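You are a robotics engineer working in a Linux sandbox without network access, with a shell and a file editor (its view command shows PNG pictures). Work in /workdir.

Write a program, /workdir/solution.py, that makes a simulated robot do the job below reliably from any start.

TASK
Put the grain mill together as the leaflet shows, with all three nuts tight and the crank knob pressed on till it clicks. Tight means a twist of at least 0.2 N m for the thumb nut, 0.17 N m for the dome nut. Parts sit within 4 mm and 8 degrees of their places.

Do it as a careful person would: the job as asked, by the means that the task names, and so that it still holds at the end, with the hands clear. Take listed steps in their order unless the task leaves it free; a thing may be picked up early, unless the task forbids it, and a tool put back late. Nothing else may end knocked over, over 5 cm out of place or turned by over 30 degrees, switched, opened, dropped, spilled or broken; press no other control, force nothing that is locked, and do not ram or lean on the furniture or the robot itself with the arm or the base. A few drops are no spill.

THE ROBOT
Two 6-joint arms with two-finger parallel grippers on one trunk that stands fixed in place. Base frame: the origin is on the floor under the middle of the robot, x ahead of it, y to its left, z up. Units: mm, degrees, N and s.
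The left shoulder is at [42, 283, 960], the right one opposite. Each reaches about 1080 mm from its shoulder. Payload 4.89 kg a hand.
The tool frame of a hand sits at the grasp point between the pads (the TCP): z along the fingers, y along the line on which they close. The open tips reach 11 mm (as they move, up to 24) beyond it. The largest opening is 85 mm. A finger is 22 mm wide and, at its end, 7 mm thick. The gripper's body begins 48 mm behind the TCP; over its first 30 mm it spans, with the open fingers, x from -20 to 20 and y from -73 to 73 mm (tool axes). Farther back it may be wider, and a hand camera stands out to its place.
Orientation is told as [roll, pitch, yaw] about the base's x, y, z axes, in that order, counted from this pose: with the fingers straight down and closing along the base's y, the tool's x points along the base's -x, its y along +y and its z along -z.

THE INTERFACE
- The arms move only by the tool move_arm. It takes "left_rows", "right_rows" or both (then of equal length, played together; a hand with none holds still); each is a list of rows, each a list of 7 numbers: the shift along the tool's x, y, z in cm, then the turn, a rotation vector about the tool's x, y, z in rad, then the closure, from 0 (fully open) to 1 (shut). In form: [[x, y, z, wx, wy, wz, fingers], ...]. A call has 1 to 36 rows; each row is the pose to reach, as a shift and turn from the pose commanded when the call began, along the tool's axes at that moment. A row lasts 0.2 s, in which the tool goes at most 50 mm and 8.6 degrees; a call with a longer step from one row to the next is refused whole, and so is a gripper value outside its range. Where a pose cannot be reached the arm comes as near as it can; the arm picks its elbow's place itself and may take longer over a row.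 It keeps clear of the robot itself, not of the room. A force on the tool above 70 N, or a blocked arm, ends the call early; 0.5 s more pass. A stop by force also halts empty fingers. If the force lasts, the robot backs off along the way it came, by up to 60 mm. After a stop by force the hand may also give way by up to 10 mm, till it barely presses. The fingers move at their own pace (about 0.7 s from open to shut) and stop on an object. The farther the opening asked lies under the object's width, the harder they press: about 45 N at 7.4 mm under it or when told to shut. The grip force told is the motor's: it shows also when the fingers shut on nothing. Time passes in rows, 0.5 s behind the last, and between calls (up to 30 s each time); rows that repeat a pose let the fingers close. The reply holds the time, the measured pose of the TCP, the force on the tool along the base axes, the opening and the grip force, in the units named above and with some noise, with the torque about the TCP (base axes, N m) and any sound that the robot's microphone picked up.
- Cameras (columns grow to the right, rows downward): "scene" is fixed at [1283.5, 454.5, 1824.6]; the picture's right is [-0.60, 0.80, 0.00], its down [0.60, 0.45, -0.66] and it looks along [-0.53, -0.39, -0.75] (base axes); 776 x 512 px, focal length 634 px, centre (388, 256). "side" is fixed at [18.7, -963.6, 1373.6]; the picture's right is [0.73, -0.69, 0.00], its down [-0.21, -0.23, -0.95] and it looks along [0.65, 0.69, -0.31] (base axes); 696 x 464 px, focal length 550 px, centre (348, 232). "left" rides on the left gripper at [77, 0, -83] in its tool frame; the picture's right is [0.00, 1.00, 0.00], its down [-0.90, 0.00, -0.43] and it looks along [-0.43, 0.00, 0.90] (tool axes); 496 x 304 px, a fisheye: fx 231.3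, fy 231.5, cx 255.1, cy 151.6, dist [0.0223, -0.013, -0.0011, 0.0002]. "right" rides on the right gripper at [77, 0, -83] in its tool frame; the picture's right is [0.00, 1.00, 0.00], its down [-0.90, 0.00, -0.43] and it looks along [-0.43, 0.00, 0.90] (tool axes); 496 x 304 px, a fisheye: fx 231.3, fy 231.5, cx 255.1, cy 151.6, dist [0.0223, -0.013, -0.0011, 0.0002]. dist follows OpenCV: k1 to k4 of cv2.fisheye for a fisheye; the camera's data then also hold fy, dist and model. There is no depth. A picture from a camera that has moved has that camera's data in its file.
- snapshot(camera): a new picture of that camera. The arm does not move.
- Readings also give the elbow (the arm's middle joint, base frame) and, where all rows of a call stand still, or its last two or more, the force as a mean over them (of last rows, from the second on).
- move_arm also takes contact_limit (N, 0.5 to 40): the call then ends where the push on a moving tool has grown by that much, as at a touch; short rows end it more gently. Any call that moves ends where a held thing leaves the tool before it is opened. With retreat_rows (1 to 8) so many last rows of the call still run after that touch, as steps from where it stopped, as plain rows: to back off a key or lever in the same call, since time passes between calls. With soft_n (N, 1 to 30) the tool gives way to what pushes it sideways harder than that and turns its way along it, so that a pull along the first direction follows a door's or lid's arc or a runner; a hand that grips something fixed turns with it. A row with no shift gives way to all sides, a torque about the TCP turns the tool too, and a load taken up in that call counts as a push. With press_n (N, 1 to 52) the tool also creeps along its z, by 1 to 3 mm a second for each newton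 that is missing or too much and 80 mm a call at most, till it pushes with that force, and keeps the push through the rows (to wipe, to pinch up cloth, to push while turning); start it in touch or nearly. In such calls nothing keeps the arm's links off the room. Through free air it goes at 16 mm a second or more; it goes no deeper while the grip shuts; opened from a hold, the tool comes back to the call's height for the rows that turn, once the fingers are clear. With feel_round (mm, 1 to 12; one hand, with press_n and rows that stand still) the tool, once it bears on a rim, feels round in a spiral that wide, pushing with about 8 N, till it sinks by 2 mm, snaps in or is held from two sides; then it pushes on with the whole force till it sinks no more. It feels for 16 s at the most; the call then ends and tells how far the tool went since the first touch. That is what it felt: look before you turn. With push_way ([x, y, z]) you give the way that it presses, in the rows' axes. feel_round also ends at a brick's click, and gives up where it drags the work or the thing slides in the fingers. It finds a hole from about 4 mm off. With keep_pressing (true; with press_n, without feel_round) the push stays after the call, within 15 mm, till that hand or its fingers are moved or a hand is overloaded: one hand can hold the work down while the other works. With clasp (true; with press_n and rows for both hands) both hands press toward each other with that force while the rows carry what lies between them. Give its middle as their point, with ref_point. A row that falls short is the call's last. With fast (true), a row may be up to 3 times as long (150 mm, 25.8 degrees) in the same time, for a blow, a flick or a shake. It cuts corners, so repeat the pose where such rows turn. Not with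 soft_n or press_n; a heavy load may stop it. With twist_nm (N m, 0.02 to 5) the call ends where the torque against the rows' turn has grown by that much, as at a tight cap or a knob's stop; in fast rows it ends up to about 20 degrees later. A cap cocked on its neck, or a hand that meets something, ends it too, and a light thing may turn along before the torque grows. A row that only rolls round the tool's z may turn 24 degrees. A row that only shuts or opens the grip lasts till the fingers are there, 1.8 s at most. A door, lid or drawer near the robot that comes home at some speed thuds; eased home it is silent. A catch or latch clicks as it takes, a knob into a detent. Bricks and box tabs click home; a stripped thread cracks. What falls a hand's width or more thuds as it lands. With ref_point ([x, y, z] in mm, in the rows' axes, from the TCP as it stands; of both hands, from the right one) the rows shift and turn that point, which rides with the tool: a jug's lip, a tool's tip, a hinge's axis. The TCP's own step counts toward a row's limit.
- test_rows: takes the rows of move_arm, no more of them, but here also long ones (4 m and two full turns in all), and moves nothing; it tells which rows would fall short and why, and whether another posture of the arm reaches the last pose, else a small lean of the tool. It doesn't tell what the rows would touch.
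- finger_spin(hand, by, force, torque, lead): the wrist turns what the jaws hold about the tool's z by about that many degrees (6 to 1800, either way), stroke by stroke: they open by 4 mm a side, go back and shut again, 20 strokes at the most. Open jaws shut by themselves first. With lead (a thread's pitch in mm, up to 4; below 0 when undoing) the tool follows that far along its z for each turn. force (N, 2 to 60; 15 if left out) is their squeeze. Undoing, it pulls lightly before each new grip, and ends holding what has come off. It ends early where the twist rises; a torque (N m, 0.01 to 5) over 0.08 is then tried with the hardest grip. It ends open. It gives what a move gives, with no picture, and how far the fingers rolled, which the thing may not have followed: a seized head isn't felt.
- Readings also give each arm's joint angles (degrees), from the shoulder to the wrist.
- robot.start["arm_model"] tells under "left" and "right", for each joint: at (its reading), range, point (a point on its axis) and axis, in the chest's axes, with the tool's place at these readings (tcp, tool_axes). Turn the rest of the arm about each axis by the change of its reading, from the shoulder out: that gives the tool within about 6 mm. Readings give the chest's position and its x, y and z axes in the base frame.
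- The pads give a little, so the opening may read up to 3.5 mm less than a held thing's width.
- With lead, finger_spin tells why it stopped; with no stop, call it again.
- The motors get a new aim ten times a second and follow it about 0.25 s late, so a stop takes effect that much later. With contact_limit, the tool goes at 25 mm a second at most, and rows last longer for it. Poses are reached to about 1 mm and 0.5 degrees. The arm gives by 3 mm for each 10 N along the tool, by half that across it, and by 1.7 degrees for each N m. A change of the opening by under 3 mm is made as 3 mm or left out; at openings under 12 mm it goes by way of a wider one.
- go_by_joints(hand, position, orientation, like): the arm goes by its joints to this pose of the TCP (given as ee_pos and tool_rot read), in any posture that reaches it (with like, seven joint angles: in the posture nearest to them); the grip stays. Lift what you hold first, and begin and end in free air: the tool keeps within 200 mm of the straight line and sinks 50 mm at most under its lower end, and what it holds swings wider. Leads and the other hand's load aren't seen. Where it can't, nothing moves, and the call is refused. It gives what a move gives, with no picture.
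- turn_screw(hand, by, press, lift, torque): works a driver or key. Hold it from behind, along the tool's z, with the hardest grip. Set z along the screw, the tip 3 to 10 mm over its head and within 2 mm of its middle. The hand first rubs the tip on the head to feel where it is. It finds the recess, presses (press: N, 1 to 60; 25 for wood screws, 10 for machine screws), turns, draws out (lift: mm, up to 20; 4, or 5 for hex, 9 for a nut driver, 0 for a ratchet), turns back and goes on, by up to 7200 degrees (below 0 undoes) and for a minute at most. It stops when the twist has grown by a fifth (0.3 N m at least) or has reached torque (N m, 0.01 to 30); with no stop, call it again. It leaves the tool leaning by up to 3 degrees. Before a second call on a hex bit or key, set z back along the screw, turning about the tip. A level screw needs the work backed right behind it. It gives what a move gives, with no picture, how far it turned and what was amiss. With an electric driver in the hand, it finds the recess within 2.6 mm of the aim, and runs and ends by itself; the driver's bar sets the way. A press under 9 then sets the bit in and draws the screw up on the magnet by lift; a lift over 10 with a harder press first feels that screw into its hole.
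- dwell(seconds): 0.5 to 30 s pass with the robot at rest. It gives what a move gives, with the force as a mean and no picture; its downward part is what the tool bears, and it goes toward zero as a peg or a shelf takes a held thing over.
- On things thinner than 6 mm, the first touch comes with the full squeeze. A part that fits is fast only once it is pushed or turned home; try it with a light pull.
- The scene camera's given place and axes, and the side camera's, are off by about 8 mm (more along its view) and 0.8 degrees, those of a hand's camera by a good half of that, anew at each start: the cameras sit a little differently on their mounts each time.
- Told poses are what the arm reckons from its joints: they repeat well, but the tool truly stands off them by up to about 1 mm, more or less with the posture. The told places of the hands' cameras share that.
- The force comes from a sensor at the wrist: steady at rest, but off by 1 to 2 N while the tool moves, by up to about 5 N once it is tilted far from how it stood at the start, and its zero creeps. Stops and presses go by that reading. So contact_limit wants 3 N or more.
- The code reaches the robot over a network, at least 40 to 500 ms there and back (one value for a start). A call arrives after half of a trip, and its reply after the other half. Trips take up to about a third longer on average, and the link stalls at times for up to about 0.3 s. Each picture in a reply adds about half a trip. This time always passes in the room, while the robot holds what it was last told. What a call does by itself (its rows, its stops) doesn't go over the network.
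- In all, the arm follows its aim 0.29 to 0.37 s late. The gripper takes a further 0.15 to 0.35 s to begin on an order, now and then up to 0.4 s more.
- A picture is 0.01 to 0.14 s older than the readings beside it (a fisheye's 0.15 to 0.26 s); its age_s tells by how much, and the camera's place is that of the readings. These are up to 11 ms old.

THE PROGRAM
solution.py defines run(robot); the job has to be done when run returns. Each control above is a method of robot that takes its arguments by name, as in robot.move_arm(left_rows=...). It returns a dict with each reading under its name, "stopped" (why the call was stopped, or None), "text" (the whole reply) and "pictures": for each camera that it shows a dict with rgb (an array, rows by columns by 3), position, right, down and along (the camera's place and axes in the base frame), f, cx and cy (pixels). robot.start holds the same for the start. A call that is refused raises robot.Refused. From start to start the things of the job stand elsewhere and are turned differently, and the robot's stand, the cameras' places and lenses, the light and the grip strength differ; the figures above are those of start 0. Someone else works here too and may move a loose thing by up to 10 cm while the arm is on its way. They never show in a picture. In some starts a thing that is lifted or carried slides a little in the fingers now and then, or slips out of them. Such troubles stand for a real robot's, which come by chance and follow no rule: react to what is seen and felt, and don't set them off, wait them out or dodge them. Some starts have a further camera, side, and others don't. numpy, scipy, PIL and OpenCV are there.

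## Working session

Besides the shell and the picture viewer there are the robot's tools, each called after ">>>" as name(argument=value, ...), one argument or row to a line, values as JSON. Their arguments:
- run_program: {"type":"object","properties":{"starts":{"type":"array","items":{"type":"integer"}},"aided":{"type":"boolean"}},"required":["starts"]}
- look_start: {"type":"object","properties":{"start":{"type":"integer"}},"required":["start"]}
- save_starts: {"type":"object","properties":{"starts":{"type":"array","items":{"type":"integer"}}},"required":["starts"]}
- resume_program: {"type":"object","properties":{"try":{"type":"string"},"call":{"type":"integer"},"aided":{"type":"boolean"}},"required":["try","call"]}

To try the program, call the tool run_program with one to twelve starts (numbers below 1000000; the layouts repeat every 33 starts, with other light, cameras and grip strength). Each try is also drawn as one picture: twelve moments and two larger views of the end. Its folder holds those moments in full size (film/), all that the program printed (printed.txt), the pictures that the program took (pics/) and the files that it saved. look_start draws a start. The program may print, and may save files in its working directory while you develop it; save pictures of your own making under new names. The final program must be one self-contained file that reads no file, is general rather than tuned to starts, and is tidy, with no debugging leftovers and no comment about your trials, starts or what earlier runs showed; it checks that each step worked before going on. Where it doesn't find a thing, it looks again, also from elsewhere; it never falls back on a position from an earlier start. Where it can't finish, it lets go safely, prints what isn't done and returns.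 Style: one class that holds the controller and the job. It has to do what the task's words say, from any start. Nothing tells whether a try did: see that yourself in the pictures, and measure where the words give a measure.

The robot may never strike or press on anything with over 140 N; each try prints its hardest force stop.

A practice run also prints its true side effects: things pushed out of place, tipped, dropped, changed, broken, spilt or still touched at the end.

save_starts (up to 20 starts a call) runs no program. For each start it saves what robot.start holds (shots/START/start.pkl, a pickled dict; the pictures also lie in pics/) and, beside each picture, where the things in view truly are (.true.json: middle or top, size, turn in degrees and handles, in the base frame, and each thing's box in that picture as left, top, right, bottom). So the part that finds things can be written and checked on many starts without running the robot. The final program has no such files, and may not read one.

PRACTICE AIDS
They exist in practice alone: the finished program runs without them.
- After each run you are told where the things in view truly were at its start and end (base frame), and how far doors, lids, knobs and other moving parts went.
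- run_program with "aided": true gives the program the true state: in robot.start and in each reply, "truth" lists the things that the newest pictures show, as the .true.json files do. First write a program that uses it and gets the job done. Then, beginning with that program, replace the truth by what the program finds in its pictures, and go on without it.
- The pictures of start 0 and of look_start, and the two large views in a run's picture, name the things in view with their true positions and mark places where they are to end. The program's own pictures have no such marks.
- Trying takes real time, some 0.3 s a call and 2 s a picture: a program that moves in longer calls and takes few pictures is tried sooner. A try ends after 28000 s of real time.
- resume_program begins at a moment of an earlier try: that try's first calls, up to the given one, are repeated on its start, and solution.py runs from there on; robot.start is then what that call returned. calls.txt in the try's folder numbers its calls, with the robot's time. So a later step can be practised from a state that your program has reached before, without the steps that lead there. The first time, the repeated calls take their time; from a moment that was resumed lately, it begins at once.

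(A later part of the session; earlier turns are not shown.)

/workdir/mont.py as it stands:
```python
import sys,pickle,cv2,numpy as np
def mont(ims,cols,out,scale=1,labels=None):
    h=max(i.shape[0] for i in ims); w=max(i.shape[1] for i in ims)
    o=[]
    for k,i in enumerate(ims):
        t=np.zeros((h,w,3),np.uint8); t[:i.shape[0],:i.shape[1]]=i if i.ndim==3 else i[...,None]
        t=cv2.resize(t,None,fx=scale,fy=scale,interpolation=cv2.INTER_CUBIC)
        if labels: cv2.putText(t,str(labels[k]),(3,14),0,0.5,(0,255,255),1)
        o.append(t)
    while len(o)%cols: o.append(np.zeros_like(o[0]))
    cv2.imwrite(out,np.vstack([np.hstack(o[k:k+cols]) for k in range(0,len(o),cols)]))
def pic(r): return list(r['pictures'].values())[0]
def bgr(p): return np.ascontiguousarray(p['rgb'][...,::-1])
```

```bash
cd /workdir; sed -n 1,237p src/a_geom.py; cat src/y_full.py; cat ed.py; cat rv.py
```

```text
"""Assembles the hand grain mill with two arms, seeing through the hand cameras."""
from itertools import product
from types import SimpleNamespace as Record

import cv2
import numpy as np
from scipy.optimize import least_squares, linear_sum_assignment
from scipy.spatial.transform import Rotation

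# Units: mm, N, degrees. A pose is a pair (position, rotation matrix).
COUNTER = 915.0
MAT = COUNTER + 8
SIDE = {"left": 1, "right": -1}
OTHER = {"left": "right", "right": "left"}
UP = np.array([0.0, 0.0, 1.0])
DOWN = np.diag([-1.0, 1.0, -1.0])
FULL_OPENING = 85.3
ARM_SPAN = 812.0
PARKED = {hand: (np.array([420.0, 490 * side, 1180]), DOWN) for hand, side in SIDE.items()}


# ---------------------------------------------------------------- geometry

def vec(*values):
    return np.array(values, float)


def unit(v):
    return v / np.maximum(np.linalg.norm(v, axis=-1, keepdims=True), 1e-9)


def turn(vector):
    """Rotation matrices of rotation vectors given in degrees."""
    vector = np.asarray(vector, float)
    flat = Rotation.from_rotvec(vector.reshape(-1, 3), degrees=True).as_matrix()
    return flat.reshape(vector.shape + (3,))


def turn_of(matrix):
    return Rotation.from_matrix(matrix).as_rotvec(degrees=True)


def rot_y(angle):
    return turn(np.multiply.outer(angle, [0, 1, 0]))


def rot_z(angle):
    return turn(np.multiply.outer(angle, UP))


def wrap(angle, period=360):
    return (angle + period / 2) % period - period / 2


def apply(matrix, v):
    return np.einsum("...ij,...j->...i", matrix, v)


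def compose(a, b):
    return a[0] + apply(a[1], b[0]), a[1] @ b[1]


def inverse(pose):
    back = np.swapaxes(pose[1], -1, -2)
    return -apply(back, pose[0]), back


def raised(pose, height):
    return pose[0] + np.multiply.outer(height, UP), pose[1]


def carried(pose, points):
    """Points of a frame in the frame's parent; both may be stacks."""
    return pose[0][..., None, :] + points @ np.swapaxes(pose[1], -1, -2)


def slant(matrix):
    """Angle between a frame's z and the vertical, upward."""
    return np.degrees(np.arccos(np.clip(matrix[..., 2, 2], -1, 1)))


def angle_between(a, b):
    return np.degrees(np.arccos(np.clip((unit(a) * unit(b)).sum(-1), -1, 1)))


def split_turn(matrix):
    """Splits a rotation into a yaw, followed by a tilt (a level rotation vector)."""
    tilt = unit(np.cross(UP, matrix[:, 2])) * slant(matrix)
    rest = turn(-tilt) @ matrix
    return np.degrees(np.arctan2(rest[1, 0], rest[0, 0])), tilt


def yaw_of(matrix):
    return split_turn(matrix)[0]


def levelled(pose):
    """The same pose of a round thing, spun about its own z till its y is level."""
    x, y, _ = pose[1][:, 2]
    return pose[0], rot_z(np.degrees(np.arctan2(y, x))) @ rot_y(slant(pose[1]))


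def spun(poses, spins):
    """A stack of the poses, each spun about its own z by each of the angles."""
    return (np.repeat([pose[0] for pose in poses], len(spins), 0), np.vstack([pose[1] @ rot_z(spins) for pose in poses]))


def placed(x=0.0, y=0.0, z=0.0, yaw=0.0):
    return vec(x, y, z), rot_z(yaw)


def point_of(pose, point):
    return pose[0] + pose[1] @ np.asarray(point, float)


def circle(radius, height, count):
    angle = np.arange(count) * 2 * np.pi / count
    return np.column_stack([radius * np.cos(angle), radius * np.sin(angle), np.full(count, float(height))])


# ---------------------------------------------------------------- the arms

def arm_posture(hand, pose):
    """Inverse kinematics: how far the arm is stretched, its wrist's angles and joints' places."""
    side, (position, matrix) = SIDE[hand], pose
    shoulder = vec(60, 420 * side, 960)
    along = matrix[..., 2]
    wrist = position - 242 * along
    x, y = np.moveaxis((wrist - shoulder)[..., :2], -1, 0)
    heading = np.arctan2(y, x) + side * np.arcsin(np.minimum(133.3 / np.hypot(x, y), 1))
    normal = np.stack([-np.sin(heading), np.cos(heading), 0 * heading], -1)
    link = unit(np.cross(along, normal))
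    inner = wrist - 100 * link
    forearm = inner + 133.3 * side * normal
    roll = np.arctan2((link * matrix[..., 1]).sum(-1), -(link * matrix[..., 0]).sum(-1))
    return Record(span=np.linalg.norm(forearm - shoulder, axis=-1), roll=np.degrees(roll),
                  skew=np.degrees(np.arcsin(np.clip((along * normal).sum(-1), -1, 1))),
                  pitch=np.degrees(np.arcsin(link[..., 2])),
                  joints=np.stack([wrist, inner, forearm], -2))


def reach_margin(hand, pose):
    """Room, in about mm, between a tool pose and the arm's limits or the other, parked hand; below zero it is out of reach."""
    arm = arm_posture(hand, pose)
    apart = np.linalg.norm((np.concatenate([pose[0][..., None, :], arm.joints], -2) - PARKED[OTHER[hand]][0])[..., :2], axis=-1)
    return np.min([ARM_SPAN - arm.span, arm.span - 330, 2 * (170 - abs(arm.roll)),
                   2 * (66 - abs(arm.skew)), 2 * (arm.pitch + 55), apart.min(-1) - 210], axis=0)


def nearer_hand(point):
    return "left" if point[1] > 0 else "right"


def tip_reach(opening):
    """How far the fingertips stand beyond the TCP."""
    return np.sqrt(57.15 ** 2 - (opening / 2 - 5.6) ** 2) - 32.5


def closure_for(opening):
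    return float(np.clip(1 - opening / FULL_OPENING, 0, 1))


def upright(hand, tips, opening, roll):
    """The tool pose that points straight down with the fingertips at a point and the wrist rolled so."""
    position = tips + tip_reach(opening) * UP
    return position, DOWN @ rot_z(roll - arm_posture(hand, (position, DOWN)).roll)


def strain(matrices):
    """How awkward it is to pick something up with the tool leaning so, or with one finger lower than the other."""
    return (slant(matrices @ DOWN) / 40) ** 2 + (matrices[..., 2, 1] / 0.14) ** 2


def backed_off(pose, distance):
    """A tool pose drawn up from a grip, in the plane between the fingers."""
    return pose[0] + distance * unit(UP - pose[1][:, 1] * pose[1][2, 1]), pose[1]


def gripper_balls(opening):
    """The gripper as balls (x, y, z, radius) in the tool frame; the first twelve are the fingertips."""
    half, tip = opening / 2, tip_reach(opening)
    swing = 0.585 - np.arcsin((half - 5.6) / 57.15)
    corner = vec(30.6 + 32 * np.cos(swing), -83.4 + 32 * np.sin(swing))
    side = [(x, half + 3.5, tip - z, 3.5) for x in (-8, 0, 8) for z in (3.2, 9)]
    tips = len(side)
    side += [(x, half + 5.3, tip - z, 5.3) for x in (-6, 6) for z in (16, 24, 32)]
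    side += [(x, half + 14, tip - 42, 8) for x in (-6, 6)]
    side += [(x, y, z, 6) for x in (-13.5, 13.5) for y, z in np.linspace((12.7, -77), (half + 7, tip - 44), 6)]
    side += [(x, y, z, 9) for x in (-5, 5) for y, z in np.linspace((half + 24, tip - 52), corner, 4)]
    side += [(x, y, -54, 6) for x in (-14, 14) for y in (6, 18)]
    side += [(0, y, -z, 20) for y in (8, 22) for z in (68, 85, 100)]
    side = np.array(side, float)
    mirror = side * [1, -1, 1, 1]
    body = [(0, 0, -z, 43) for z in (128, 155, 185, 215)]
    body += [(-40, 0, -97, 21), (-40, 0, -112, 21), (83, 0, -100, 27), (55, 0, -118, 15)]
    return np.vstack([side[:tips], mirror[:tips], side[tips:], mirror[tips:], body])


def hand_balls(hand, pose, balls):
    """Centres and radii of the tool's balls and the wrist's housings at these tool poses."""
    centres = np.concatenate([carried(pose, balls[:, :3]), arm_posture(hand, pose).joints], -2)
    return centres, np.append(balls[:, 3], [58, 58, 58])


# ---------------------------------------------------------------- obstacles

def block(centre, top, half=(0, 0), yaw=0, radius=0, hollow=0):
    """An upright prism that is solid below its top: a box, a disc or a ring."""
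    ring, wall = ((radius + hollow) / 2, (radius - hollow) / 2) if hollow else (0, radius)
    return [centre[0], centre[1], np.radians(yaw), half[0], half[1], ring, wall, top]


COUNTER_BLOCK = block((700, 0), COUNTER, half=(2000, 2000), radius=5)


def block_offsets(blocks, centres):
    """For each point and block, the level distance to the block and the height over its top."""
    x, y, yaw, half_x, half_y, ring, wall, top = np.asarray(blocks, np.float32).T
    centres = centres.astype(np.float32)
    dx, dy = centres[..., :1] - x, centres[..., 1:2] - y
    u = np.maximum(abs(dx * np.cos(yaw) + dy * np.sin(yaw)) - half_x, 0)
    v = np.maximum(abs(dy * np.cos(yaw) - dx * np.sin(yaw)) - half_y, 0)
    return abs(np.sqrt(u * u + v * v) - ring) - wall, centres[..., 2:] - top


def gaps(blocks, centres, radii):
    """Each ball's distance to the nearest block."""
    aside, above = block_offsets(blocks, centres)
    outside = np.sqrt(np.maximum(aside, 0) ** 2 + np.maximum(above, 0) ** 2)
    return (outside + np.minimum(np.maximum(aside, above), 0)).min(-1) - radii


def lift_needed(blocks, centres, radii):
    """How far a set of balls must rise (or may sink) to clear all blocks."""
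    aside, above = block_offsets(blocks, centres)
    room = radii[:, None] ** 2 - np.maximum(aside, 0) ** 2
    return np.where(room > 0, np.sqrt(np.maximum(room, 0)) - above, -1e4).max((-2, -1))
def run(robot):
    j=Dev(robot)
    try: j.run()
    finally: j.dump()
def sub(f,a,b,n=1):
    f='/workdir/src/'+f; s=open(f).read(); assert s.count(a)>=1,('missing',f,a)
    if n: assert s.count(a)==n,(f,a,s.count(a))
    open(f,'w').write(s.replace(a,b))
def method(f,name,new):
    """replace a whole def (method or function) by new text"""
    import re
    f='/workdir/src/'+f; L=open(f).read().split('\n')
    i=[k for k,l in enumerate(L) if re.match(r'\s*def '+name+r'\(',l)]; assert len(i)==1,(name,i); i=i[0]
    ind=len(L[i])-len(L[i].lstrip()); j=i+1
    while j<len(L) and (not L[j].strip() or len(L[j])-len(L[j].lstrip())>ind): j+=1
    while not L[j-1].strip(): j-=1
    if L[i-1].strip().startswith('@'): i-=1
    L[i:j]=new.strip('\n').split('\n') if new.strip() else []
    if not new.strip() and not L[i-1].strip() and i<len(L) and not L[i].strip(): del L[i]
    open(f,'w').write('\n'.join(L))
"""views of a run, with the job's state as it was"""
import pickle,glob,sys,os
from dv import *
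import solution
sys.modules['<run_path>']=solution
def metas(run):
    d=glob.glob(f'/workdir/runs/{run}*')[0]; M=pickle.load(open(d+'/metas.pkl','rb'))
    files=sorted(glob.glob(d+'/pics/*.png'),key=lambda f:int(os.path.basename(f).split('_')[0]))
    files=[f for f in files if 'left' in f or 'right' in f][-len(M):]
    for m,f in zip(M,files): m['file']=f; m['dir']=d; assert m['hand'] in f,(f,m['hand'])
    return {m['call']:m for m in M}
def view(m,blank=False):
    mount=m['mount'] or pickle.load(open(sorted(glob.glob(m['dir']+'/state_*.pkl'))[0],'rb'))['mount'][m['hand']]
    v=develop(Record(rgb=cv2.imread(m['file'])[...,::-1].astype(np.float32),lens=m['lens'],tool=m['tool'],opening=m['opening']),mount); v.mount=mount; v.truth=m['truth']; v.hand=m['hand']
    if blank and m['held']: blank_out(v.clear,v,shp(m['held'][0]),compose(v.tool,m['held'][1]))
    return v
def job(m):
    j=MillJob.__new__(MillJob); d=pickle.load(open(sorted(glob.glob(m['dir']+'/state_*.pkl'))[0],'rb')); d.pop('poses'); j.__dict__.update(d)
    j.parts={name: Record(name=name, kind=KINDS[kind], look=LOOKS[kind], shape=SHAPES[kind], pose=m['poses'][name][0], seat=m['poses'][name][1], lost_at=None, perched=False, views=[], misses=[]) for name, kind in PART_KINDS.items()}
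    j.body=j.parts['body']; j.held={h:None for h in SIDE}; return j
def draw(v,items,scale=1):
    im=cv2.resize(np.ascontiguousarray(v.rgb[...,::-1].astype(np.uint8)),None,fx=scale,fy=scale,interpolation=cv2.INTER_CUBIC)
    for (shape,pose),col in zip(items,[(0,255,0),(255,0,255),(0,255,255)]*9):
        p,d,s=outline(shape,seen_from(pose,v.eye[0])[None])
        for x,y in (to_pixels(v.lens,v.eye,carried(pose,p[s]))+.5)*scale: cv2.circle(im,(int(x),int(y)),1,col,-1)
    return im
```

```bash
cd /workdir; ls runs | tail -15; for r in runs/036_start121 runs/036_start158 runs/036_start163; do echo $r; grep -n "mount_knob" -A 45 $r/log.txt | cut -c1-190 | head -48; done
```

```text
034_start121
034_start122
035_start121
036_start110
036_start121
036_start133
036_start138
036_start145
036_start149
036_start151
036_start158
036_start160
036_start162
036_start163
036_start164
runs/036_start121
333:#550 t1430 == 18 mount_knob cpu 142
334-#555 t1444  confirm knob True 2 0.51 
335-#555 t1444  plan plan_step NONE
336-#559 t1457  confirm knob True 2 0.43 
337-#561 t1462  plan plan_move right -9.9 cost 3.0 play 14 tilt 16 drop 0 
338-#562 t1466      r {'contact_limit': 8} [230.2, 148.9, 27.3] F [0.5, 0.5, 0.2] Mz -0.01 op 60.4 0.0 q 21  
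339-#566 t1479      r {'contact_limit': 5} [437.9, -39.0, 14.1] F [1.4, 0.8, 0.7] Mz 0.02 op 46.8 41.6 q -5 STOP 25 (right) 
340-#571 t1488  confirm knob True 2 0.46 
341-#573 t1492  plan plan_step right -7.3 cost 4.5 play 14 tilt 37 drop 0 
342-#574 t1495      r {'contact_limit': 8} [397.3, -36.2, 30.6] F [1.6, 0.3, -0.4] Mz -0.1 op 44.0 0.0 q -74  
343-#578 t1503   gauge [-0.0, 0.0, 0.0] [0.3, 0.2, -0.3] 0.56 
344-#578 t1503  spin crank -27.2 err [-0.2, 1.6, -0.0] tilt 0/1 yaw -117/-117
345-#578 t1503   meas crank focus 1 0.60 [0.4, 1.7, 0.0] [0.0, 0.0, 0.0] err [1.2, 0.5, -0.0] tilt 0/1 yaw -117/-117
346-#580 t1506   gauge [-0.1, 0.1, 0.0] [0.3, 0.1, -0.3] 0.58 
347-#580 t1506   meas body  2 0.71 [-0.5, 0.7, 0.0] [0.0, 0.0, 0.2] err [1.7, 0.4, 0.5] tilt 0/0 yaw -89/-90
348-#580 t1506  spin crank -27.3 err [0.5, 2.2, 0.0] tilt 0/1 yaw -117/-117
349-#580 t1506   meas crank focus 2 0.58 [1.1, 1.3, 0.0] [-0.0, 0.0, 0.0] err [1.2, 0.5, -0.0] tilt 0/1 yaw -117/-117
350-#581 t1510      r {'contact_limit': 5} [81.5, -40.8, 244.4] F [-0.2, 1.1, 0.4] Mz -0.02 op 29.6 42.3 q -59 STOP 9 (right) 
351-#582 t1513      r {'press_n': 3.3} [82.2, -40.6, 231.2] F [0.0, 1.2, -0.1] Mz -0.01 op 29.6 41.9 q -59  
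352-#583 t1516      r {'contact_limit': 5} [82.1, -40.7, 225.5] F [-0.5, 0.9, 1.8] Mz -0.03 op 29.6 41.3 q -59 STOP 7 (right) 
353-#588 t1524   meas body  2 0.76 [-0.2, -0.2, -0.0] [-0.0, 0.0, -0.0] err [1.6, 0.6, 0.5] tilt 0/0 yaw -89/-90
354-#588 t1524   meas knob  2 0.44 [-2.2, -1.7, -1.9] [0.1, 1.2, 0.0] 
355-#592 t1532   meas body  2 0.80 [0.1, -0.8, 0.0] [-0.0, -0.0, -0.2] err [0.7, 0.5, 0.5] tilt 0/0 yaw -90/-90
356-#592 t1532   meas knob  4 0.45 [-1.7, -2.6, -1.2] [-0.9, -2.6, 0.0] 
357-#592 t1532   meas knob  4 0.31 [-2.7, -2.1, 1.3] [-1.8, 1.4, 0.0] 
358-#592 t1532   meas knob  4 0.29 [-3.2, -1.0, 7.7] [-2.4, 3.6, -0.0] 
359-#592 t1532   meas knob  4 0.23 [0.1, 0.2, 13.0] [-2.1, 1.5, -0.0] 
360-#592 t1532   meas knob  4 0.21 [2.4, -1.1, 19.9] [-1.3, -3.1, 0.0] 
361-#592 t1532 !!!! CLEAR <run_path>.Trouble: the knob is not in its seat
362-#594 t1541  plan plan_step right -0.1 cost 0.0 play 14 tilt 3 drop 0 
363-#595 t1544      r {'contact_limit': 8} [84.6, -40.2, 270.5] F [1.0, 1.1, 0.1] Mz 0.03 op 44.0 0.1 q -2  
364-#599 t1550   gauge [0.1, 0.1, 0.1] [0.6, 0.2, 0.0] 0.34 
365-#599 t1550   meas body  1 0.77 [0.3, -0.3, -0.0] [0.0, -0.0, -0.1] err [0.4, 0.2, 0.5] tilt 0/0 yaw -90/-90
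366-#599 t1550  spin crank -26.7 err [-0.6, 2.9, 0.0] tilt 0/1 yaw -116/-116
367-#599 t1550   meas crank focus 1 0.53 [2.1, 2.1, 0.0] [0.0, 0.0, 0.0] err [0.4, 0.1, -0.0] tilt 0/1 yaw -116/-116
368-#601 t1553   gauge [0.1, 0.1, 0.1] [0.3, 0.4, 0.0] 0.35 
369-#601 t1553   meas body  2 0.75 [-0.1, 0.1, 0.0] [-0.0, -0.0, 0.0] err [0.5, 0.2, 0.5] tilt 0/0 yaw -90/-90
370-#601 t1553  spin crank -26.1 err [-0.1, 2.7, 0.0] tilt 0/1 yaw -116/-116
371-#601 t1553   meas crank focus 2 0.54 [1.6, 1.6, -0.0] [-0.0, -0.0, 0.0] err [0.6, 0.6, 0.0] tilt 0/1 yaw -116/-116
372-#603 t1560      r {'contact_limit': 5} [82.9, -38.9, 223.7] F [0.9, 1.1, 1.1] Mz 0.02 op 29.6 41.6 q -7 STOP 19 (right) 
373-#608 t1567   meas body  2 0.65 [-0.0, 0.3, 0.0] [-0.0, 0.0, -0.1] err [0.8, 0.3, 0.5] tilt 0/0 yaw -90/-90
374-#608 t1567   meas knob  2 0.40 [-1.4, -2.1, -1.5] [-0.1, 0.9, 0.0] 
375-#610 t1570   meas body  1 0.67 [-0.0, -0.3, -0.0] [-0.0, -0.0, -0.2] err [0.5, 0.3, 0.5] tilt 0/0 yaw -90/-90
376-#610 t1570   meas knob  1 0.47 [-1.2, -2.3, -0.0] [0.0, -0.0, 0.0] 
377-#613 t1576      r {'contact_limit': 4} [83.2, -39.0, 294.7] F [1.2, 0.9, 1.0] Mz 0.02 op 0.0 33.9 q 0 STOP 11 (right) 
378-#614 t1579      r {'press_n': 28.0} [83.4, -40.1, 292.6] F [0.4, -1.5, 27.9] Mz -0.01 op 0.0 33.3 q 0  heard: snap
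runs/036_start158
319:#508 t1444 == 18 mount_knob cpu 131
320-#512 t1454  confirm knob True 2 0.35 
321-#514 t1461  plan plan_step right -1.5 cost 1.0 play 14 tilt 25 drop 0 
322-#515 t1465      r {'contact_limit': 8} [261.4, -2.6, 57.5] F [-0.4, -0.8, 0.7] Mz 0.06 op 44.4 0.0 q 0  
323-#519 t1475   gauge [0.2, 0.0, 0.2] [0.5, -1.3, -0.1] 0.27 
324-#519 t1475   meas body  1 0.57 [-0.2, -0.2, -0.0] [-0.0, -0.0, 0.2] err [-0.0, 0.1, 0.5] tilt 0/0 yaw -89/-90
325-#519 t1475   meas body  1 0.54 [-0.2, -0.2, -0.0] [-0.0, -0.0, 0.2] err [-0.0, 0.1, 0.5] tilt 0/0 yaw -89/-90
326-#519 t1475   meas body  1 0.54 [-0.2, -0.2, -0.0] [-0.0, -0.0, 0.2] err [-0.0, 0.1, 0.5] tilt 0/0 yaw -89/-90
327-#519 t1475   meas body  1 0.36 [-8.9, -5.7, -0.0] [0.0, -0.0, -7.4] err [-5.6, 8.7, 0.5] tilt 0/0 yaw -97/-90
328-#519 t1475   meas body  1 0.49 [-12.4, -1.5, -0.0] [-0.0, -0.0, -1.6] err [-1.5, 12.3, 0.5] tilt 0/0 yaw -91/-90
329-#519 t1475  spin crank -144.7 err [-0.4, 0.5, -0.0] tilt 0/0 yaw 126/126
330-#519 t1475   meas crank focus 1 0.50 [-0.2, -0.3, 0.0] [0.0, 0.0, -0.0] err [-0.1, 0.5, -0.0] tilt 0/0 yaw 126/126
331-#521 t1479   gauge [0.2, -0.0, 0.2] [0.8, -1.3, -0.2] 0.22 
332-#521 t1479   meas body  2 0.66 [0.0, -0.3, -0.0] [-0.0, 0.0, -0.3] err [-0.3, 0.1, 0.5] tilt 0/0 yaw -90/-90
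333-#521 t1479  spin crank -144.3 err [-0.9, 0.4, -0.0] tilt 0/0 yaw 126/126
334-#521 t1479   meas crank focus 2 0.56 [-0.4, -0.5, -0.0] [-0.0, 0.0, -0.0] err [-0.2, 0.3, -0.0] tilt 0/0 yaw 126/126
335-#522 t1482      r {'contact_limit': 5} [-73.7, -52.0, 247.2] F [-1.3, 0.2, 1.3] Mz 0.03 op 30.1 28.8 q -7 STOP 7 (right) 
336-#523 t1486      r {'press_n': 3.5} [-72.8, -52.6, 246.6] F [-1.0, 0.4, 1.7] Mz 0.02 op 30.1 28.8 q -7  
337-#524 t1492      r {'press_n': 3.5} [-72.6, -51.5, 245.9] F [0.6, -2.2, 4.2] Mz 0.0 op 30.1 28.8 q -7  
338-#525 t1499      r {'press_n': 3.5} [-73.0, -52.2, 236.5] F [-0.8, 0.3, 0.6] Mz 0.01 op 30.1 28.4 q -7  
339-#526 t1500      r {'contact_limit': 5} [-73.5, -52.3, 235.8] F [-0.6, 0.1, 0.9] Mz 0.03 op 30.1 28.6 q -7 STOP 3 (right) 
340-#527 t1503      r {'press_n': 7.0} [-73.9, -52.1, 235.5] F [-1.7, 1.4, 7.5] Mz 0.03 op 30.1 28.9 q -7  
341-#532 t1512   meas body  2 0.72 [0.1, 0.0, 0.0] [0.0, 0.0, -0.1] err [-0.3, 0.0, 0.5] tilt 0/0 yaw -90/-90
342-#532 t1512   meas knob  2 0.30 [-5.7, 0.4, -3.5] [-2.8, 7.9, -0.0] 
343-#537 t1526   meas body  2 0.76 [-0.2, 0.1, 0.0] [0.0, 0.0, -0.2] err [-0.2, 0.2, 0.5] tilt 0/0 yaw -90/-90
344-#537 t1526   meas knob  4 0.32 [-6.3, 0.2, -2.6] [-0.7, 5.2, -0.0] 
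345-#537 t1526   meas knob  4 0.21 [-2.4, -0.1, 7.0] [-0.5, 0.4, -0.0] 
346-#537 t1526   meas knob  4 0.22 [-1.5, 0.2, 10.7] [-0.6, -0.9, -0.0] 
347-#537 t1526   meas knob  4 0.23 [-3.2, 0.3, 17.3] [-0.7, 0.9, -0.0] 
348-#537 t1526   meas knob  4 0.24 [0.4, 1.7, 21.5] [2.2, -4.1, -0.0] 
349-#537 t1526 !!!! CLEAR <run_path>.Trouble: the knob is not in its seat
350-#539 t1536  plan plan_step left -0.3 cost 0.0 play 14 tilt 5 drop 0 
351-#540 t1539      l {'contact_limit': 8} [-71.9, -55.3, 270.8] F [0.1, -0.1, 1.0] Mz 0.0 op 44.4 0.0 q 49  
352-#544 t1546   gauge [0.0, -0.0, 0.1] [0.1, -0.7, 0.0] 0.34 
353-#544 t1546   meas body  1 0.68 [0.6, 0.6, -0.0] [-0.0, -0.0, -0.1] err [0.4, -0.4, 0.5] tilt 0/0 yaw -90/-90
354-#544 t1546  spin crank -140.2 err [0.6, -1.8, 0.0] tilt 0/1 yaw 130/130
355-#544 t1546   meas crank focus 1 0.51 [1.5, -0.2, 0.0] [0.0, 0.0, -0.0] err [-0.2, -0.5, 0.0] tilt 0/1 yaw 130/130
356-#546 t1550   gauge [-0.0, 0.1, 0.1] [-0.8, -0.9, 0.0] 0.36 
357-#546 t1550   meas body  2 0.74 [0.2, -0.1, -0.0] [0.0, -0.0, 0.1] err [0.4, -0.6, 0.5] tilt 0/0 yaw -90/-90
358-#546 t1550  spin crank -140.1 err [0.5, -2.1, 0.0] tilt 0/1 yaw 130/130
359-#546 t1550   meas crank focus 2 0.60 [1.5, -0.8, 0.0] [-0.0, 0.0, -0.0] err [0.1, -0.5, 0.0] tilt 0/1 yaw 130/130
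360-#548 t1558      l {'contact_limit': 5} [-71.0, -58.2, 222.9] F [0.6, -0.1, 2.3] Mz 0.01 op 29.7 27.9 q 47 STOP 20 (left) 
361-#553 t1566   meas body  2 0.74 [-0.6, -0.1, 0.0] [-0.0, 0.0, 0.0] err [0.3, -0.0, 0.5] tilt 0/0 yaw -90/-90
362-#553 t1566   meas knob  2 0.45 [-1.2, 1.2, 0.2] [-0.0, -2.2, -0.0] 
363-#555 t1570   meas body  1 0.70 [0.6, -0.1, -0.0] [0.0, -0.0, -0.0] err [0.2, -0.6, 0.5] tilt 0/0 yaw -90/-90
364-#555 t1570   meas knob  1 0.42 [-0.8, 1.7, -0.0] [-0.0, -0.0, -0.0] 
runs/036_start163
356:#484 t1298 == 18 mount_knob cpu 132
357-#489 t1312  confirm knob True 2 0.35 
358-#491 t1317  plan plan_step right -0.4 cost 0.0 play 14 tilt 9 drop 0 
359-#492 t1321      r {'contact_limit': 8} [263.7, 48.8, 56.7] F [-0.3, -1.1, 0.3] Mz 0.0 op 43.5 0.1 q -73  
360-#496 t1328   gauge [0.2, 0.0, 0.2] [-1.2, -1.1, -0.0] 0.16 
361-#496 t1328   meas body  1 0.72 [-0.0, 0.4, -0.0] [0.0, 0.0, -0.1] err [-0.1, -0.0, 0.5] tilt 0/0 yaw -95/-96
362-#496 t1328  spin crank -3.3 err [-2.0, 1.5, 0.0] tilt 0/1 yaw -99/-96
363-#496 t1328   meas crank focus 1 0.41 [0.5, 3.3, 0.0] [0.0, 0.0, 0.0] err [1.2, 0.5, -0.0] tilt 0/1 yaw -99/-96
364-#498 t1332   gauge [0.2, 0.2, 0.2] [-0.1, -1.3, 0.0] 0.23 
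365-#498 t1332   meas body  2 0.70 [-0.1, 0.0, 0.0] [-0.0, 0.0, -0.0] err [-0.1, 0.1, 0.5] tilt 0/0 yaw -95/-96
366-#498 t1332  spin crank -3.3 err [-1.9, 1.6, 0.0] tilt 0/1 yaw -99/-96
367-#498 t1332   meas crank focus 2 0.39 [0.6, 3.3, 0.0] [0.0, 0.0, 0.0] err [1.2, 0.4, -0.0] tilt 0/1 yaw -99/-96
368-#500 t1336      r {'contact_limit': 5} [91.2, -2.0, 247.2] F [-0.1, -0.8, -0.7] Mz -0.01 op 29.5 28.8 q -75 STOP 7 (right) 
369-#501 t1340      r {'press_n': 3.2} [90.3, -2.2, 246.8] F [-0.3, -0.8, 3.4] Mz -0.02 op 29.5 28.5 q -75  
370-#502 t1345      r {'press_n': 3.2} [91.4, -1.8, 246.9] F [-0.5, -3.2, 3.8] Mz -0.03 op 29.5 28.4 q -75  
371-#503 t1352      r {'press_n': 3.2} [91.5, -1.8, 225.2] F [-0.3, -2.3, 3.3] Mz -0.01 op 29.2 29.2 q -75  
372-#504 t1353      r {'contact_limit': 5} [91.5, -2.2, 225.3] F [-0.2, -1.8, 0.9] Mz -0.02 op 29.2 29.0 q -75 STOP 4 (right) 
373-#509 t1361   meas body  2 0.75 [0.2, -0.0, 0.0] [-0.0, -0.0, -0.0] err [-0.1, -0.1, 0.5] tilt 0/0 yaw -95/-96
374-#509 t1361   meas knob  2 0.37 [-2.3, -3.6, -2.2] [-1.8, 0.3, 0.0] 
375-#513 t1369   meas body  2 0.65 [0.4, -0.8, -0.0] [0.0, -0.0, 0.0] err [-1.0, -0.4, 0.5] tilt 0/0 yaw -95/-96
376-#513 t1369   meas knob  4 0.37 [-2.6, -4.2, -1.3] [-1.8, -0.8, 0.0] 
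377-#513 t1369   meas knob  4 0.35 [-3.1, -3.8, -0.4] [-3.5, 0.5, 0.0] 
378-#513 t1369   meas knob  4 0.18 [-1.9, -0.4, 4.7] [-0.0, 3.6, 0.0] 
379-#513 t1369   meas knob  4 0.18 [-0.1, 3.2, 15.3] [8.8, 2.9, -0.0] 
380-#513 t1369   meas knob  4 0.21 [1.5, -3.1, 21.7] [-5.4, -2.3, 0.0] 
381-#513 t1369 !!!! CLEAR <run_path>.Trouble: the knob is not in its seat
382-#515 t1378  plan plan_step right -0.1 cost 0.0 play 14 tilt 2 drop 0 
383-#516 t1381      r {'contact_limit': 8} [91.9, -1.6, 270.1] F [-0.2, -0.8, -0.5] Mz -0.01 op 44.0 0.1 q 7  
384-#520 t1388   gauge [0.2, 0.1, 0.1] [-0.1, 0.8, 0.0] 0.37 
385-#520 t1388   meas body  1 0.68 [-0.1, -0.2, 0.0] [0.0, -0.0, 0.3] err [-1.2, -0.3, 0.5] tilt 0/0 yaw -95/-96
386-#520 t1388  spin crank -2.1 err [-0.9, 2.1, 0.0] tilt 0/1 yaw -97/-96
387-#520 t1388   meas crank focus 1 0.46 [2.0, 1.0, -0.0] [0.0, -0.0, 0.0] err [-0.2, -0.0, 0.0] tilt 0/1 yaw -97/-96
388-#522 t1391   gauge [0.1, -0.1, 0.1] [-0.1, 0.4, -0.0] 0.37 
389-#522 t1391   meas body  2 0.75 [0.0, -0.3, -0.0] [-0.0, -0.0, -0.2] err [-1.5, -0.3, 0.5] tilt 0/0 yaw -95/-96
390-#522 t1391  spin crank -1.5 err [-0.8, 2.0, 0.0] tilt 0/1 yaw -97/-96
391-#522 t1391   meas crank focus 2 0.47 [1.7, 1.1, -0.0] [0.0, -0.0, 0.0] err [0.1, 0.2, 0.0] tilt 0/1 yaw -97/-96
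392-#524 t1398      r {'contact_limit': 5} [92.2, -0.8, 223.9] F [-0.4, -0.8, 0.7] Mz -0.01 op 29.5 28.6 q -2 STOP 19 (right) 
393-#529 t1407   meas body  2 0.70 [0.3, -0.1, 0.0] [0.0, 0.0, -0.1] err [-1.6, -0.6, 0.5] tilt 0/0 yaw -95/-96
394-#529 t1407   meas knob  2 0.41 [0.9, -1.9, -2.2] [-0.5, -1.5, 0.0] 
395-#531 t1411   meas body  1 0.76 [-0.5, -0.3, -0.0] [0.0, -0.0, -0.1] err [-1.9, -0.0, 0.5] tilt 0/0 yaw -96/-96
396-#531 t1411   meas knob  1 0.40 [-0.3, -2.3, 0.0] [-0.0, 0.0, 0.0] 
397-#534 t1417      r {'contact_limit': 4} [92.2, -1.6, 294.3] F [-0.5, -0.9, 0.4] Mz 0.0 op 0.0 16.8 q 0 STOP 11 (right) 
398-#535 t1420      r {'press_n': 28.0} [92.9, -2.1, 291.8] F [-0.8, -1.7, 27.3] Mz -0.02 op 0.0 16.8 q 0  heard: snap
399-#536 t1422    saved 19 at call 536
400-#536 t1422 == 19 set_crank cpu 139
401-#540 t1429   meas body  2 0.70 [-0.3, 1.3, 0.0] [-0.0, -0.0, 0.5] err [-0.5, 0.2, 0.5] tilt 0/0 yaw -95/-95
```

```bash
cd /workdir; cat src/c_shape.py | sed -n 60,203p; cat gt3.py; cat dv.py
```

```text
            flanks += [(*spot, *normal) for spot in spaced(start, end, step) if normal[0] > 0.2]
    piece.flanks = np.array(flanks)
    return np.vstack(edges), np.vstack(skin)


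def sample_slab(piece, step):
    edges, skin = [], []
    corners = np.pad(piece.outline, ((0, 0), (0, 1)))
    low, high = piece.low * UP, piece.high * UP
    for start, end, before, normal in zip(corners, np.roll(corners, -1, 0), np.roll(piece.normals[:-2], 1, 0), piece.normals):
        edges += [edge_line(start + low, end + low, normal - UP, step), edge_line(start + high, end + high, normal + UP, step)]
        if piece.sharp:
            edges.append(edge_line(start + low, start + high, before + normal, step))
    first, last = corners.min(0), corners.max(0)
    for row in spaced(first, vec(first[0], last[1], 0), 2 * step):
        end = vec(last[0], row[1], 0)
        skin += [edge_line(row + level, end + level, side, 2 * step)[:, ::2] for level, side in ((high, UP), (low, -UP))]
    return np.vstack(edges), np.vstack(skin)


def new_shape(step, *pieces, marks=(), centre=None):
    slabs = [piece for piece in pieces if piece.profile is None]

    def buried(points):
        inside = np.zeros(len(points), bool)
        for piece in slabs:
            inside |= (seen_from(piece.frame, points) @ piece.normals.T < piece.offsets).all(-1)
        return inside

    edges, skin, paints = list(marks), [], []
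    for piece in pieces:
        lines, spots = (sample_slab if piece.profile is None else sample_turned)(piece, step)
        lines, spots = lines @ piece.frame[1].T, spots @ piece.frame[1].T
        lines[:, 0] += piece.frame[0]
        spots[:, 0] += piece.frame[0]
        spots = spots[~buried(spots[:, 0] + 0.3 * spots[:, 1])]
        if piece.profile is None:
            across = 0.3 * np.cross(lines[:, 1], lines[:, 2])
            lines = lines[~(buried(lines[:, 0] + across) | buried(lines[:, 0] - across))]
        edges.append(lines)
        skin.append(spots)
        piece.rim = lines[:, 0]
        paints += [piece.paint] * len(spots)
    edges, skin = np.vstack(edges), np.vstack(skin)
    cloud = np.vstack([edges[:, 0], skin[:, 0]])
    return Record(edges=edges, skin=skin, paints=np.array(paints), cloud=cloud, pieces=pieces, screens=pieces, focus=None,
                  centre=vec(*centre) if centre else (cloud.min(0) + cloud.max(0)) / 2, size=np.ptp(cloud, axis=0).max())


def amid(shape, others, focus=None):
    """A shape that others (shape, pose in its frame) partly hide; a focus (point, radius) limits what counts of it."""
    screens = [Record(**{**vars(piece), "frame": compose(pose, piece.frame)}) for other, pose in others for piece in other.pieces]
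    return Record(**{**vars(shape), "screens": [*shape.pieces, *screens], "focus": focus})


def hidden(shape, points, eyes):
    """Which points are screened off; a row of points for each eye, all in the shape's frame."""
    covered = np.zeros(points.shape[:2], bool)
    ways = eyes[:, None] - points
    for piece in (piece for piece in shape.screens if piece.profile is None):
        height = seen_from(piece.frame, points) @ piece.normals.T - piece.offsets
        rate = ways @ piece.frame[1] @ piece.normals.T + 1e-9
        covered |= np.where(rate < 0, -height / rate, 0).max(-1) < np.where(rate > 0, -height / rate, 1).min(-1)
    for piece in (piece for piece in shape.screens if piece.profile is not None):
        (x, y, z), (dx, dy, dz) = (np.moveaxis(a, -1, 0)[..., None]
                                   for a in (seen_from(piece.frame, points), unit(ways) @ piece.frame[1]))
        (r0, z0), (run, rise), (out, up) = (a.T for a in piece.cones)
        level = out * r0 + up * (z0 - z)
        a = out ** 2 * (dx * dx + dy * dy) - (up * dz) ** 2 + 1e-12
        b = out ** 2 * (x * dx + y * dy) + level * up * dz
        root = np.sqrt(np.maximum(b * b - a * (out ** 2 * (x * x + y * y) - level ** 2), 0))
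        for far in ((-b - root) / a, (-b + root) / a):
            r, h = np.sqrt((x + far * dx) ** 2 + (y + far * dy) ** 2) - r0, z + far * dz - z0
            along = (r * run + h * rise) / (run ** 2 + rise ** 2)
            covered |= ((far > 0) & (abs(along - 0.5) <= 0.5) & (abs(r * out + h * up) < 0.02)).any(-1)
    return covered


def outline(shape, eyes):
    """Edge and silhouette points for each eye (in the shape's frame): places, directions, whether they show."""
    edges = [np.broadcast_to(shape.edges, (len(eyes),) + shape.edges.shape)]
    real = [np.ones(edges[0].shape[:2], bool)]
    for piece in (piece for piece in shape.pieces if piece.profile is not None):
        x, y, z = seen_from(piece.frame, eyes).T[..., None]
        radius, height, out, up = piece.flanks.T
        cosine = (radius - up / out * (z - height)) / (np.hypot(x, y) + 1e-6)
        for sign in (-1, 1):
            angle = np.arctan2(y, x) + sign * np.arccos(np.clip(cosine, -1, 1))
            spokes = np.stack([np.cos(angle), np.sin(angle), 0 * angle], -1)
            flank = np.stack([radius[:, None] * spokes + np.outer(height, UP), np.outer(out, UP) - up[:, None] * spokes,
                              out[:, None] * spokes + np.outer(up, UP)], 2) @ piece.frame[1].T
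            flank[:, :, 0] += piece.frame[0]
            edges.append(flank)
            real.append(abs(cosine) < 0.95)
    points, directions, outward = np.moveaxis(np.concatenate(edges, 1), 2, 0)
    shown = np.concatenate(real, 1) & (abs((unit(eyes[:, None] - points) * directions).sum(-1)) < 0.96)
    if shape.focus:
        shown &= np.linalg.norm(points - shape.focus[0], axis=-1) < shape.focus[1]
    return points, directions, shown & ~hidden(shape, points + 0.3 * outward, eyes)


def tube(paint, inner, outer, height, **options):
    return turned(paint, (inner, 0), (outer, 0), (outer, height), (inner, height), **options)


def post(x):
    return tube("steel", 0, 4, 122, at=(x, 0, 75))


SHAPES = {
    "body": new_shape(8, slab("wood", (-75, -75, 54), (75, 75, 75)), slab("wood", (-75, -75, 0), (75, 75, 10)),
                      slab("wood", (-75, -75, 10), (-50, 75, 54)), slab("wood", (50, -75, 10), (75, 75, 54)),
                      slab("wood", (-50, 55, 10), (50, 75, 54)), post(-POST), post(POST),
                      marks=[edge_ring(4.5, 75, (0, 1), 3)]),
    "bed stone": new_shape(4, tube("grey stone", 12.7, 35, 19.8)),
    "spring": new_shape(2, tube("steel", 9, 11.6, 20, lines=[(11.6, z) for z in np.arange(2.3, 18, 2.2)])),
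    "runner stone": new_shape(4, tube("pale stone", 0, 35.1, 22), marks=[edge_square(5.25, 22, 2), edge_ring(12, 22, (0, 1), 4)]),
    "spindle": new_shape(4, turned("steel", (0, 0), (5, 0), (5, 163), (3.3, 163), (3.3, 177), (0, 177))),
    "feed cone": new_shape(2, turned("black", (5, 0), (14.8, 0), (14.8, 7), (9.1, 21.8), (5, 21.8))),
    "casing": new_shape(5, tube("wood", 39.8, 50, 50)),
    "hopper": new_shape(5, turned("steel", (20, 0), (39, 0), (39, 7), (50, 7), (50, 11), (26, 11), (54, 40), (54.3, 57),
                                  (51.5, 57), (52, 42), (19.7, 8))),
    "bridge": new_shape(4, slab("red", (-75, -12.9, 0), (75, 12.9, 10), 12.9),
                        marks=[edge_ring(r, 10, (0, 1), 2.5, (x, 0)) for x, r in ((-POST, 4.2), (0, 8), (POST, 4.2))]),
    "thumb nut": new_shape(2, turned("brass", (4, 0), (7, 0), (7, 4.3), (12.7, 4.3), (12.7, 14.7), (4, 14.7))),
    "bushing": new_shape(2, turned("copper", (5.3, 0), (7.7, 0), (7.7, 9), (11.8, 9), (11.8, 18.7), (5.3, 18.7))),
    "collar": new_shape(2, tube("white", 5, 10.1, 19.7)),
    "crank": new_shape(4, slab("red", (-11, -11, 0), (101, 11, 8), 11), tube("steel", 0, 4, 22, at=(PIN, 0, 8)),
                       marks=[edge_square(3.5, 8, 2)]),
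    "dome nut": new_shape(2, turned("steel", (3, 0), (11.8, 0), (11.8, 14), (10.5, 17.3), (7, 19.8), (3, 20.8), (0, 21), (0, 12),
                                    lines=[(11.8, 13.2)])),
    "knob": new_shape(2.5, turned("wood", (4, 0), (10.5, 0), (10.5, 24), (14, 28), (15, 34), (14.5, 40), (11, 47), (0, 47),
                                  (0, 22), (4, 22))),
    "tray": new_shape(7, slab("wood", (-55.5, -56.5, 0), (55.5, -47.5, 46)), slab("wood", (-48, -47.5, 0), (48, 76.8, 4)),
                      slab("wood", (-48, -47.5, 4), (-43, 76.8, 40)), slab("wood", (43, -47.5, 4), (48, 76.8, 40)),
                      slab("wood", (-43, 71.2, 4), (43, 76.8, 40)), slab("wood", (-43, -47.5, 4), (43, -42, 40)),
                      tube("brass", 0, 8, 20, at=(0, -56.5, 23), tip=(90, 0, 0))),
    "small board": new_shape(12, slab("felt", (-100, -115, 0), (100, 115, 8), 12)),
    "long board": new_shape(14, slab("felt", (-100, -230, 0), (100, 230, 8), 12), slab("wood", (45, -70, 8), (75, -40, 38))),
    "scale": new_shape(10, slab("black", (0, -82, 3), (215, 82, 18), 15), slab("white", (10, -30, 18), (35, 30, 18.5)),
                       centre=(30, 0, 18)),
    "sponge": new_shape(6, slab("brass", (-47, -32, 0), (47, 32, 24), 8), slab("green", (-47, -32, 24), (47, 32, 32), 8)),
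    "leaflet": new_shape(14, slab("white", (3, -428, 2), (314, 0, 3), lean=-57), centre=(15, -20, 30)),
}
from rv import *
from itertools import product
ims=[]
for run,c in(('033_start69',406),('033_start69',408),('034_start113',222),('034_start113',224),('034_start120',274),('034_start110',187),('034_start121',67)):
    M=metas(run); m=M[c]; first=c if c not in(408,224) else c-2
    name,ref=M[first]['held']; v=view(m); shape=shp(name); sights=[(v,v.mount)]; down=-v.tool[1][2]
    pads, sag = vec(0, 0, tip_reach(m['opening']) - 11), unit(down * [1, 0, 1]); R=[]
    for slide,swing in product((0, 2, 4, 6, 8.5, 11, 14), (0, -7, 7, -14, 14, -22, 22)):
        start = compose((pads + slide * sag, rot_y(swing)), raised(ref, -pads[2])); pose=fit(shape,start,sights,SNUG)
        R.append((round(float(edge_score(shape,pose,sights)),2),slide,swing,edges_in_view(shape,pose,sights),round(float(paint_score(shape,pose,sights)),2),pose))
    print(run,c,name,R[0][:5]); S=sorted(R,key=lambda r:-r[0]); print('   ',[r[:5] for r in S[:6]])
    ims.append(draw(v,[(shape,compose(v.tool,R[0][5])),(shape,compose(v.tool,S[0][5]))],2)[200:608,200:800])
ims.append(ims[0]*0); ims.append(ims[0]*0)
cv2.imwrite('v_g.png',np.vstack([np.hstack(ims[k:k+3]) for k in(0,3,6)]))
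import pickle,glob,time,sys
from solution import *
from mont import mont
from ds import hcat,vcat
STARTS=sorted(int(f[6:-4]) for f in glob.glob('views/*.pkl'))
T0=pickle.load(open('/workdir/truth0.pkl','rb'))
def tnames(tr):
    return Dev.truth(None,{'truth':tr})
def loadv(st):
    vs,M=pickle.load(open(f'views/{st}.pkl','rb')); T={}
    for v in vs: v.rgb=v.rgb.astype(np.float32); v.mount=M[v.hand]; develop(v,v.mount)
    for v in vs[::-1]: T.update(tnames(v.truth))
    T.update(tnames(T0[st%33]))
    if 'crank knob' in T: T['knob']=T['crank knob']
    return vs,T
def grid(v,c,half,n):
    a=unit(vec(*c)-v.eye[0]); r=unit(np.cross(a,UP)) if abs(a[2])<.995 else vec(0,-1,0); d=np.cross(a,r); g=np.linspace(-half,half,n)
    return vec(*c)+g[None,:,None]*r+g[:,None,None]*d,(a,r,d)
def crop(v,c,half,n=160,gain=1.25,pts=None,cols=None):
    P,(a,r,d)=grid(v,c,half,n); im=sample(v.rgb,to_pixels(v.lens,v.eye,P),cv2.INTER_CUBIC)
    im=np.ascontiguousarray((255*(np.clip(im,0,255)/255)**(1/gain)).astype(np.uint8)[...,::-1])
    if pts is not None:
        q=pts-v.eye[0]; D=np.linalg.norm(vec(*c)-v.eye[0]); q=q/(q@a)[:,None]*D
        for k,(x,y) in enumerate(zip((q@r/half+1)/2*(n-1),(q@d/half+1)/2*(n-1))):
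            if 0<=x<n-1 and 0<=y<n-1: im[int(round(y)),int(round(x))]=(0,255,0) if cols is None else cols[k]
    return im
def near(vs,c,k=1):
    out=[]
    for v in vs:
        u=to_pixels(v.lens,v.eye,vec(*c))
        if 40<u[0]<456 and 20<u[1]<(240 if 215<u[0]<295 else 165): out.append((np.linalg.norm(v.eye[0]-c),len(out),v))
    return [v for _,_,v in sorted(out)[:k]]
def S(vs): return [(v,v.eye) for v in vs]
def over(v,shape,pose,half,n=200,**k):
    p,d,s=outline(shape,seen_from(pose,v.eye[0])[None]); return crop(v,pose[0]+pose[1]@shape.centre,half,n,pts=carried(pose,p[s]),**k)
def shp(n): return SHAPES[PART_KINDS.get(n,n)]
def tpose(t): return (vec(t['centre'][0],t['centre'][1],t['foot_top_z'][0]),rot_z(t['yaw']))
def ortho(vs,xr,yr,z,s=.5,st=20,gain=1.3):
    y,x=np.meshgrid(np.arange(yr[1],yr[0],-s),np.arange(xr[1],xr[0],-s)); G=np.stack([x,y,0*x+z],-1); I=[];W=[]
    for v in vs:
        u=to_pixels(v.lens,v.eye,G); I.append(sample(v.rgb,u,cv2.INTER_CUBIC)); W.append(sample(v.clear,u,0)*(300/np.linalg.norm(G-v.eye[0],axis=-1))**6)
    I=np.array(I);W=np.array(W)[...,None]; im=(I*W).sum(0)/(W.sum(0)+1e-9)
    im=np.ascontiguousarray((255*(np.clip(im,0,255)/255)**(1/gain)).astype(np.uint8)[...,::-1])
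    for a in range(int(np.ceil(xr[0]/st))*st,xr[1],st):
        for b in range(int(np.ceil(yr[0]/st))*st,yr[1],st):
            q=(int((yr[1]-b)/s),int((xr[1]-a)/s)); cv2.circle(im,q,1,(0,255,0) if a%100 or b%100 else (0,0,255),-1)
            if a%100==0 and b%100==0: cv2.putText(im,f'{a},{b}',q,0,.35,(0,255,255))
    return im
```

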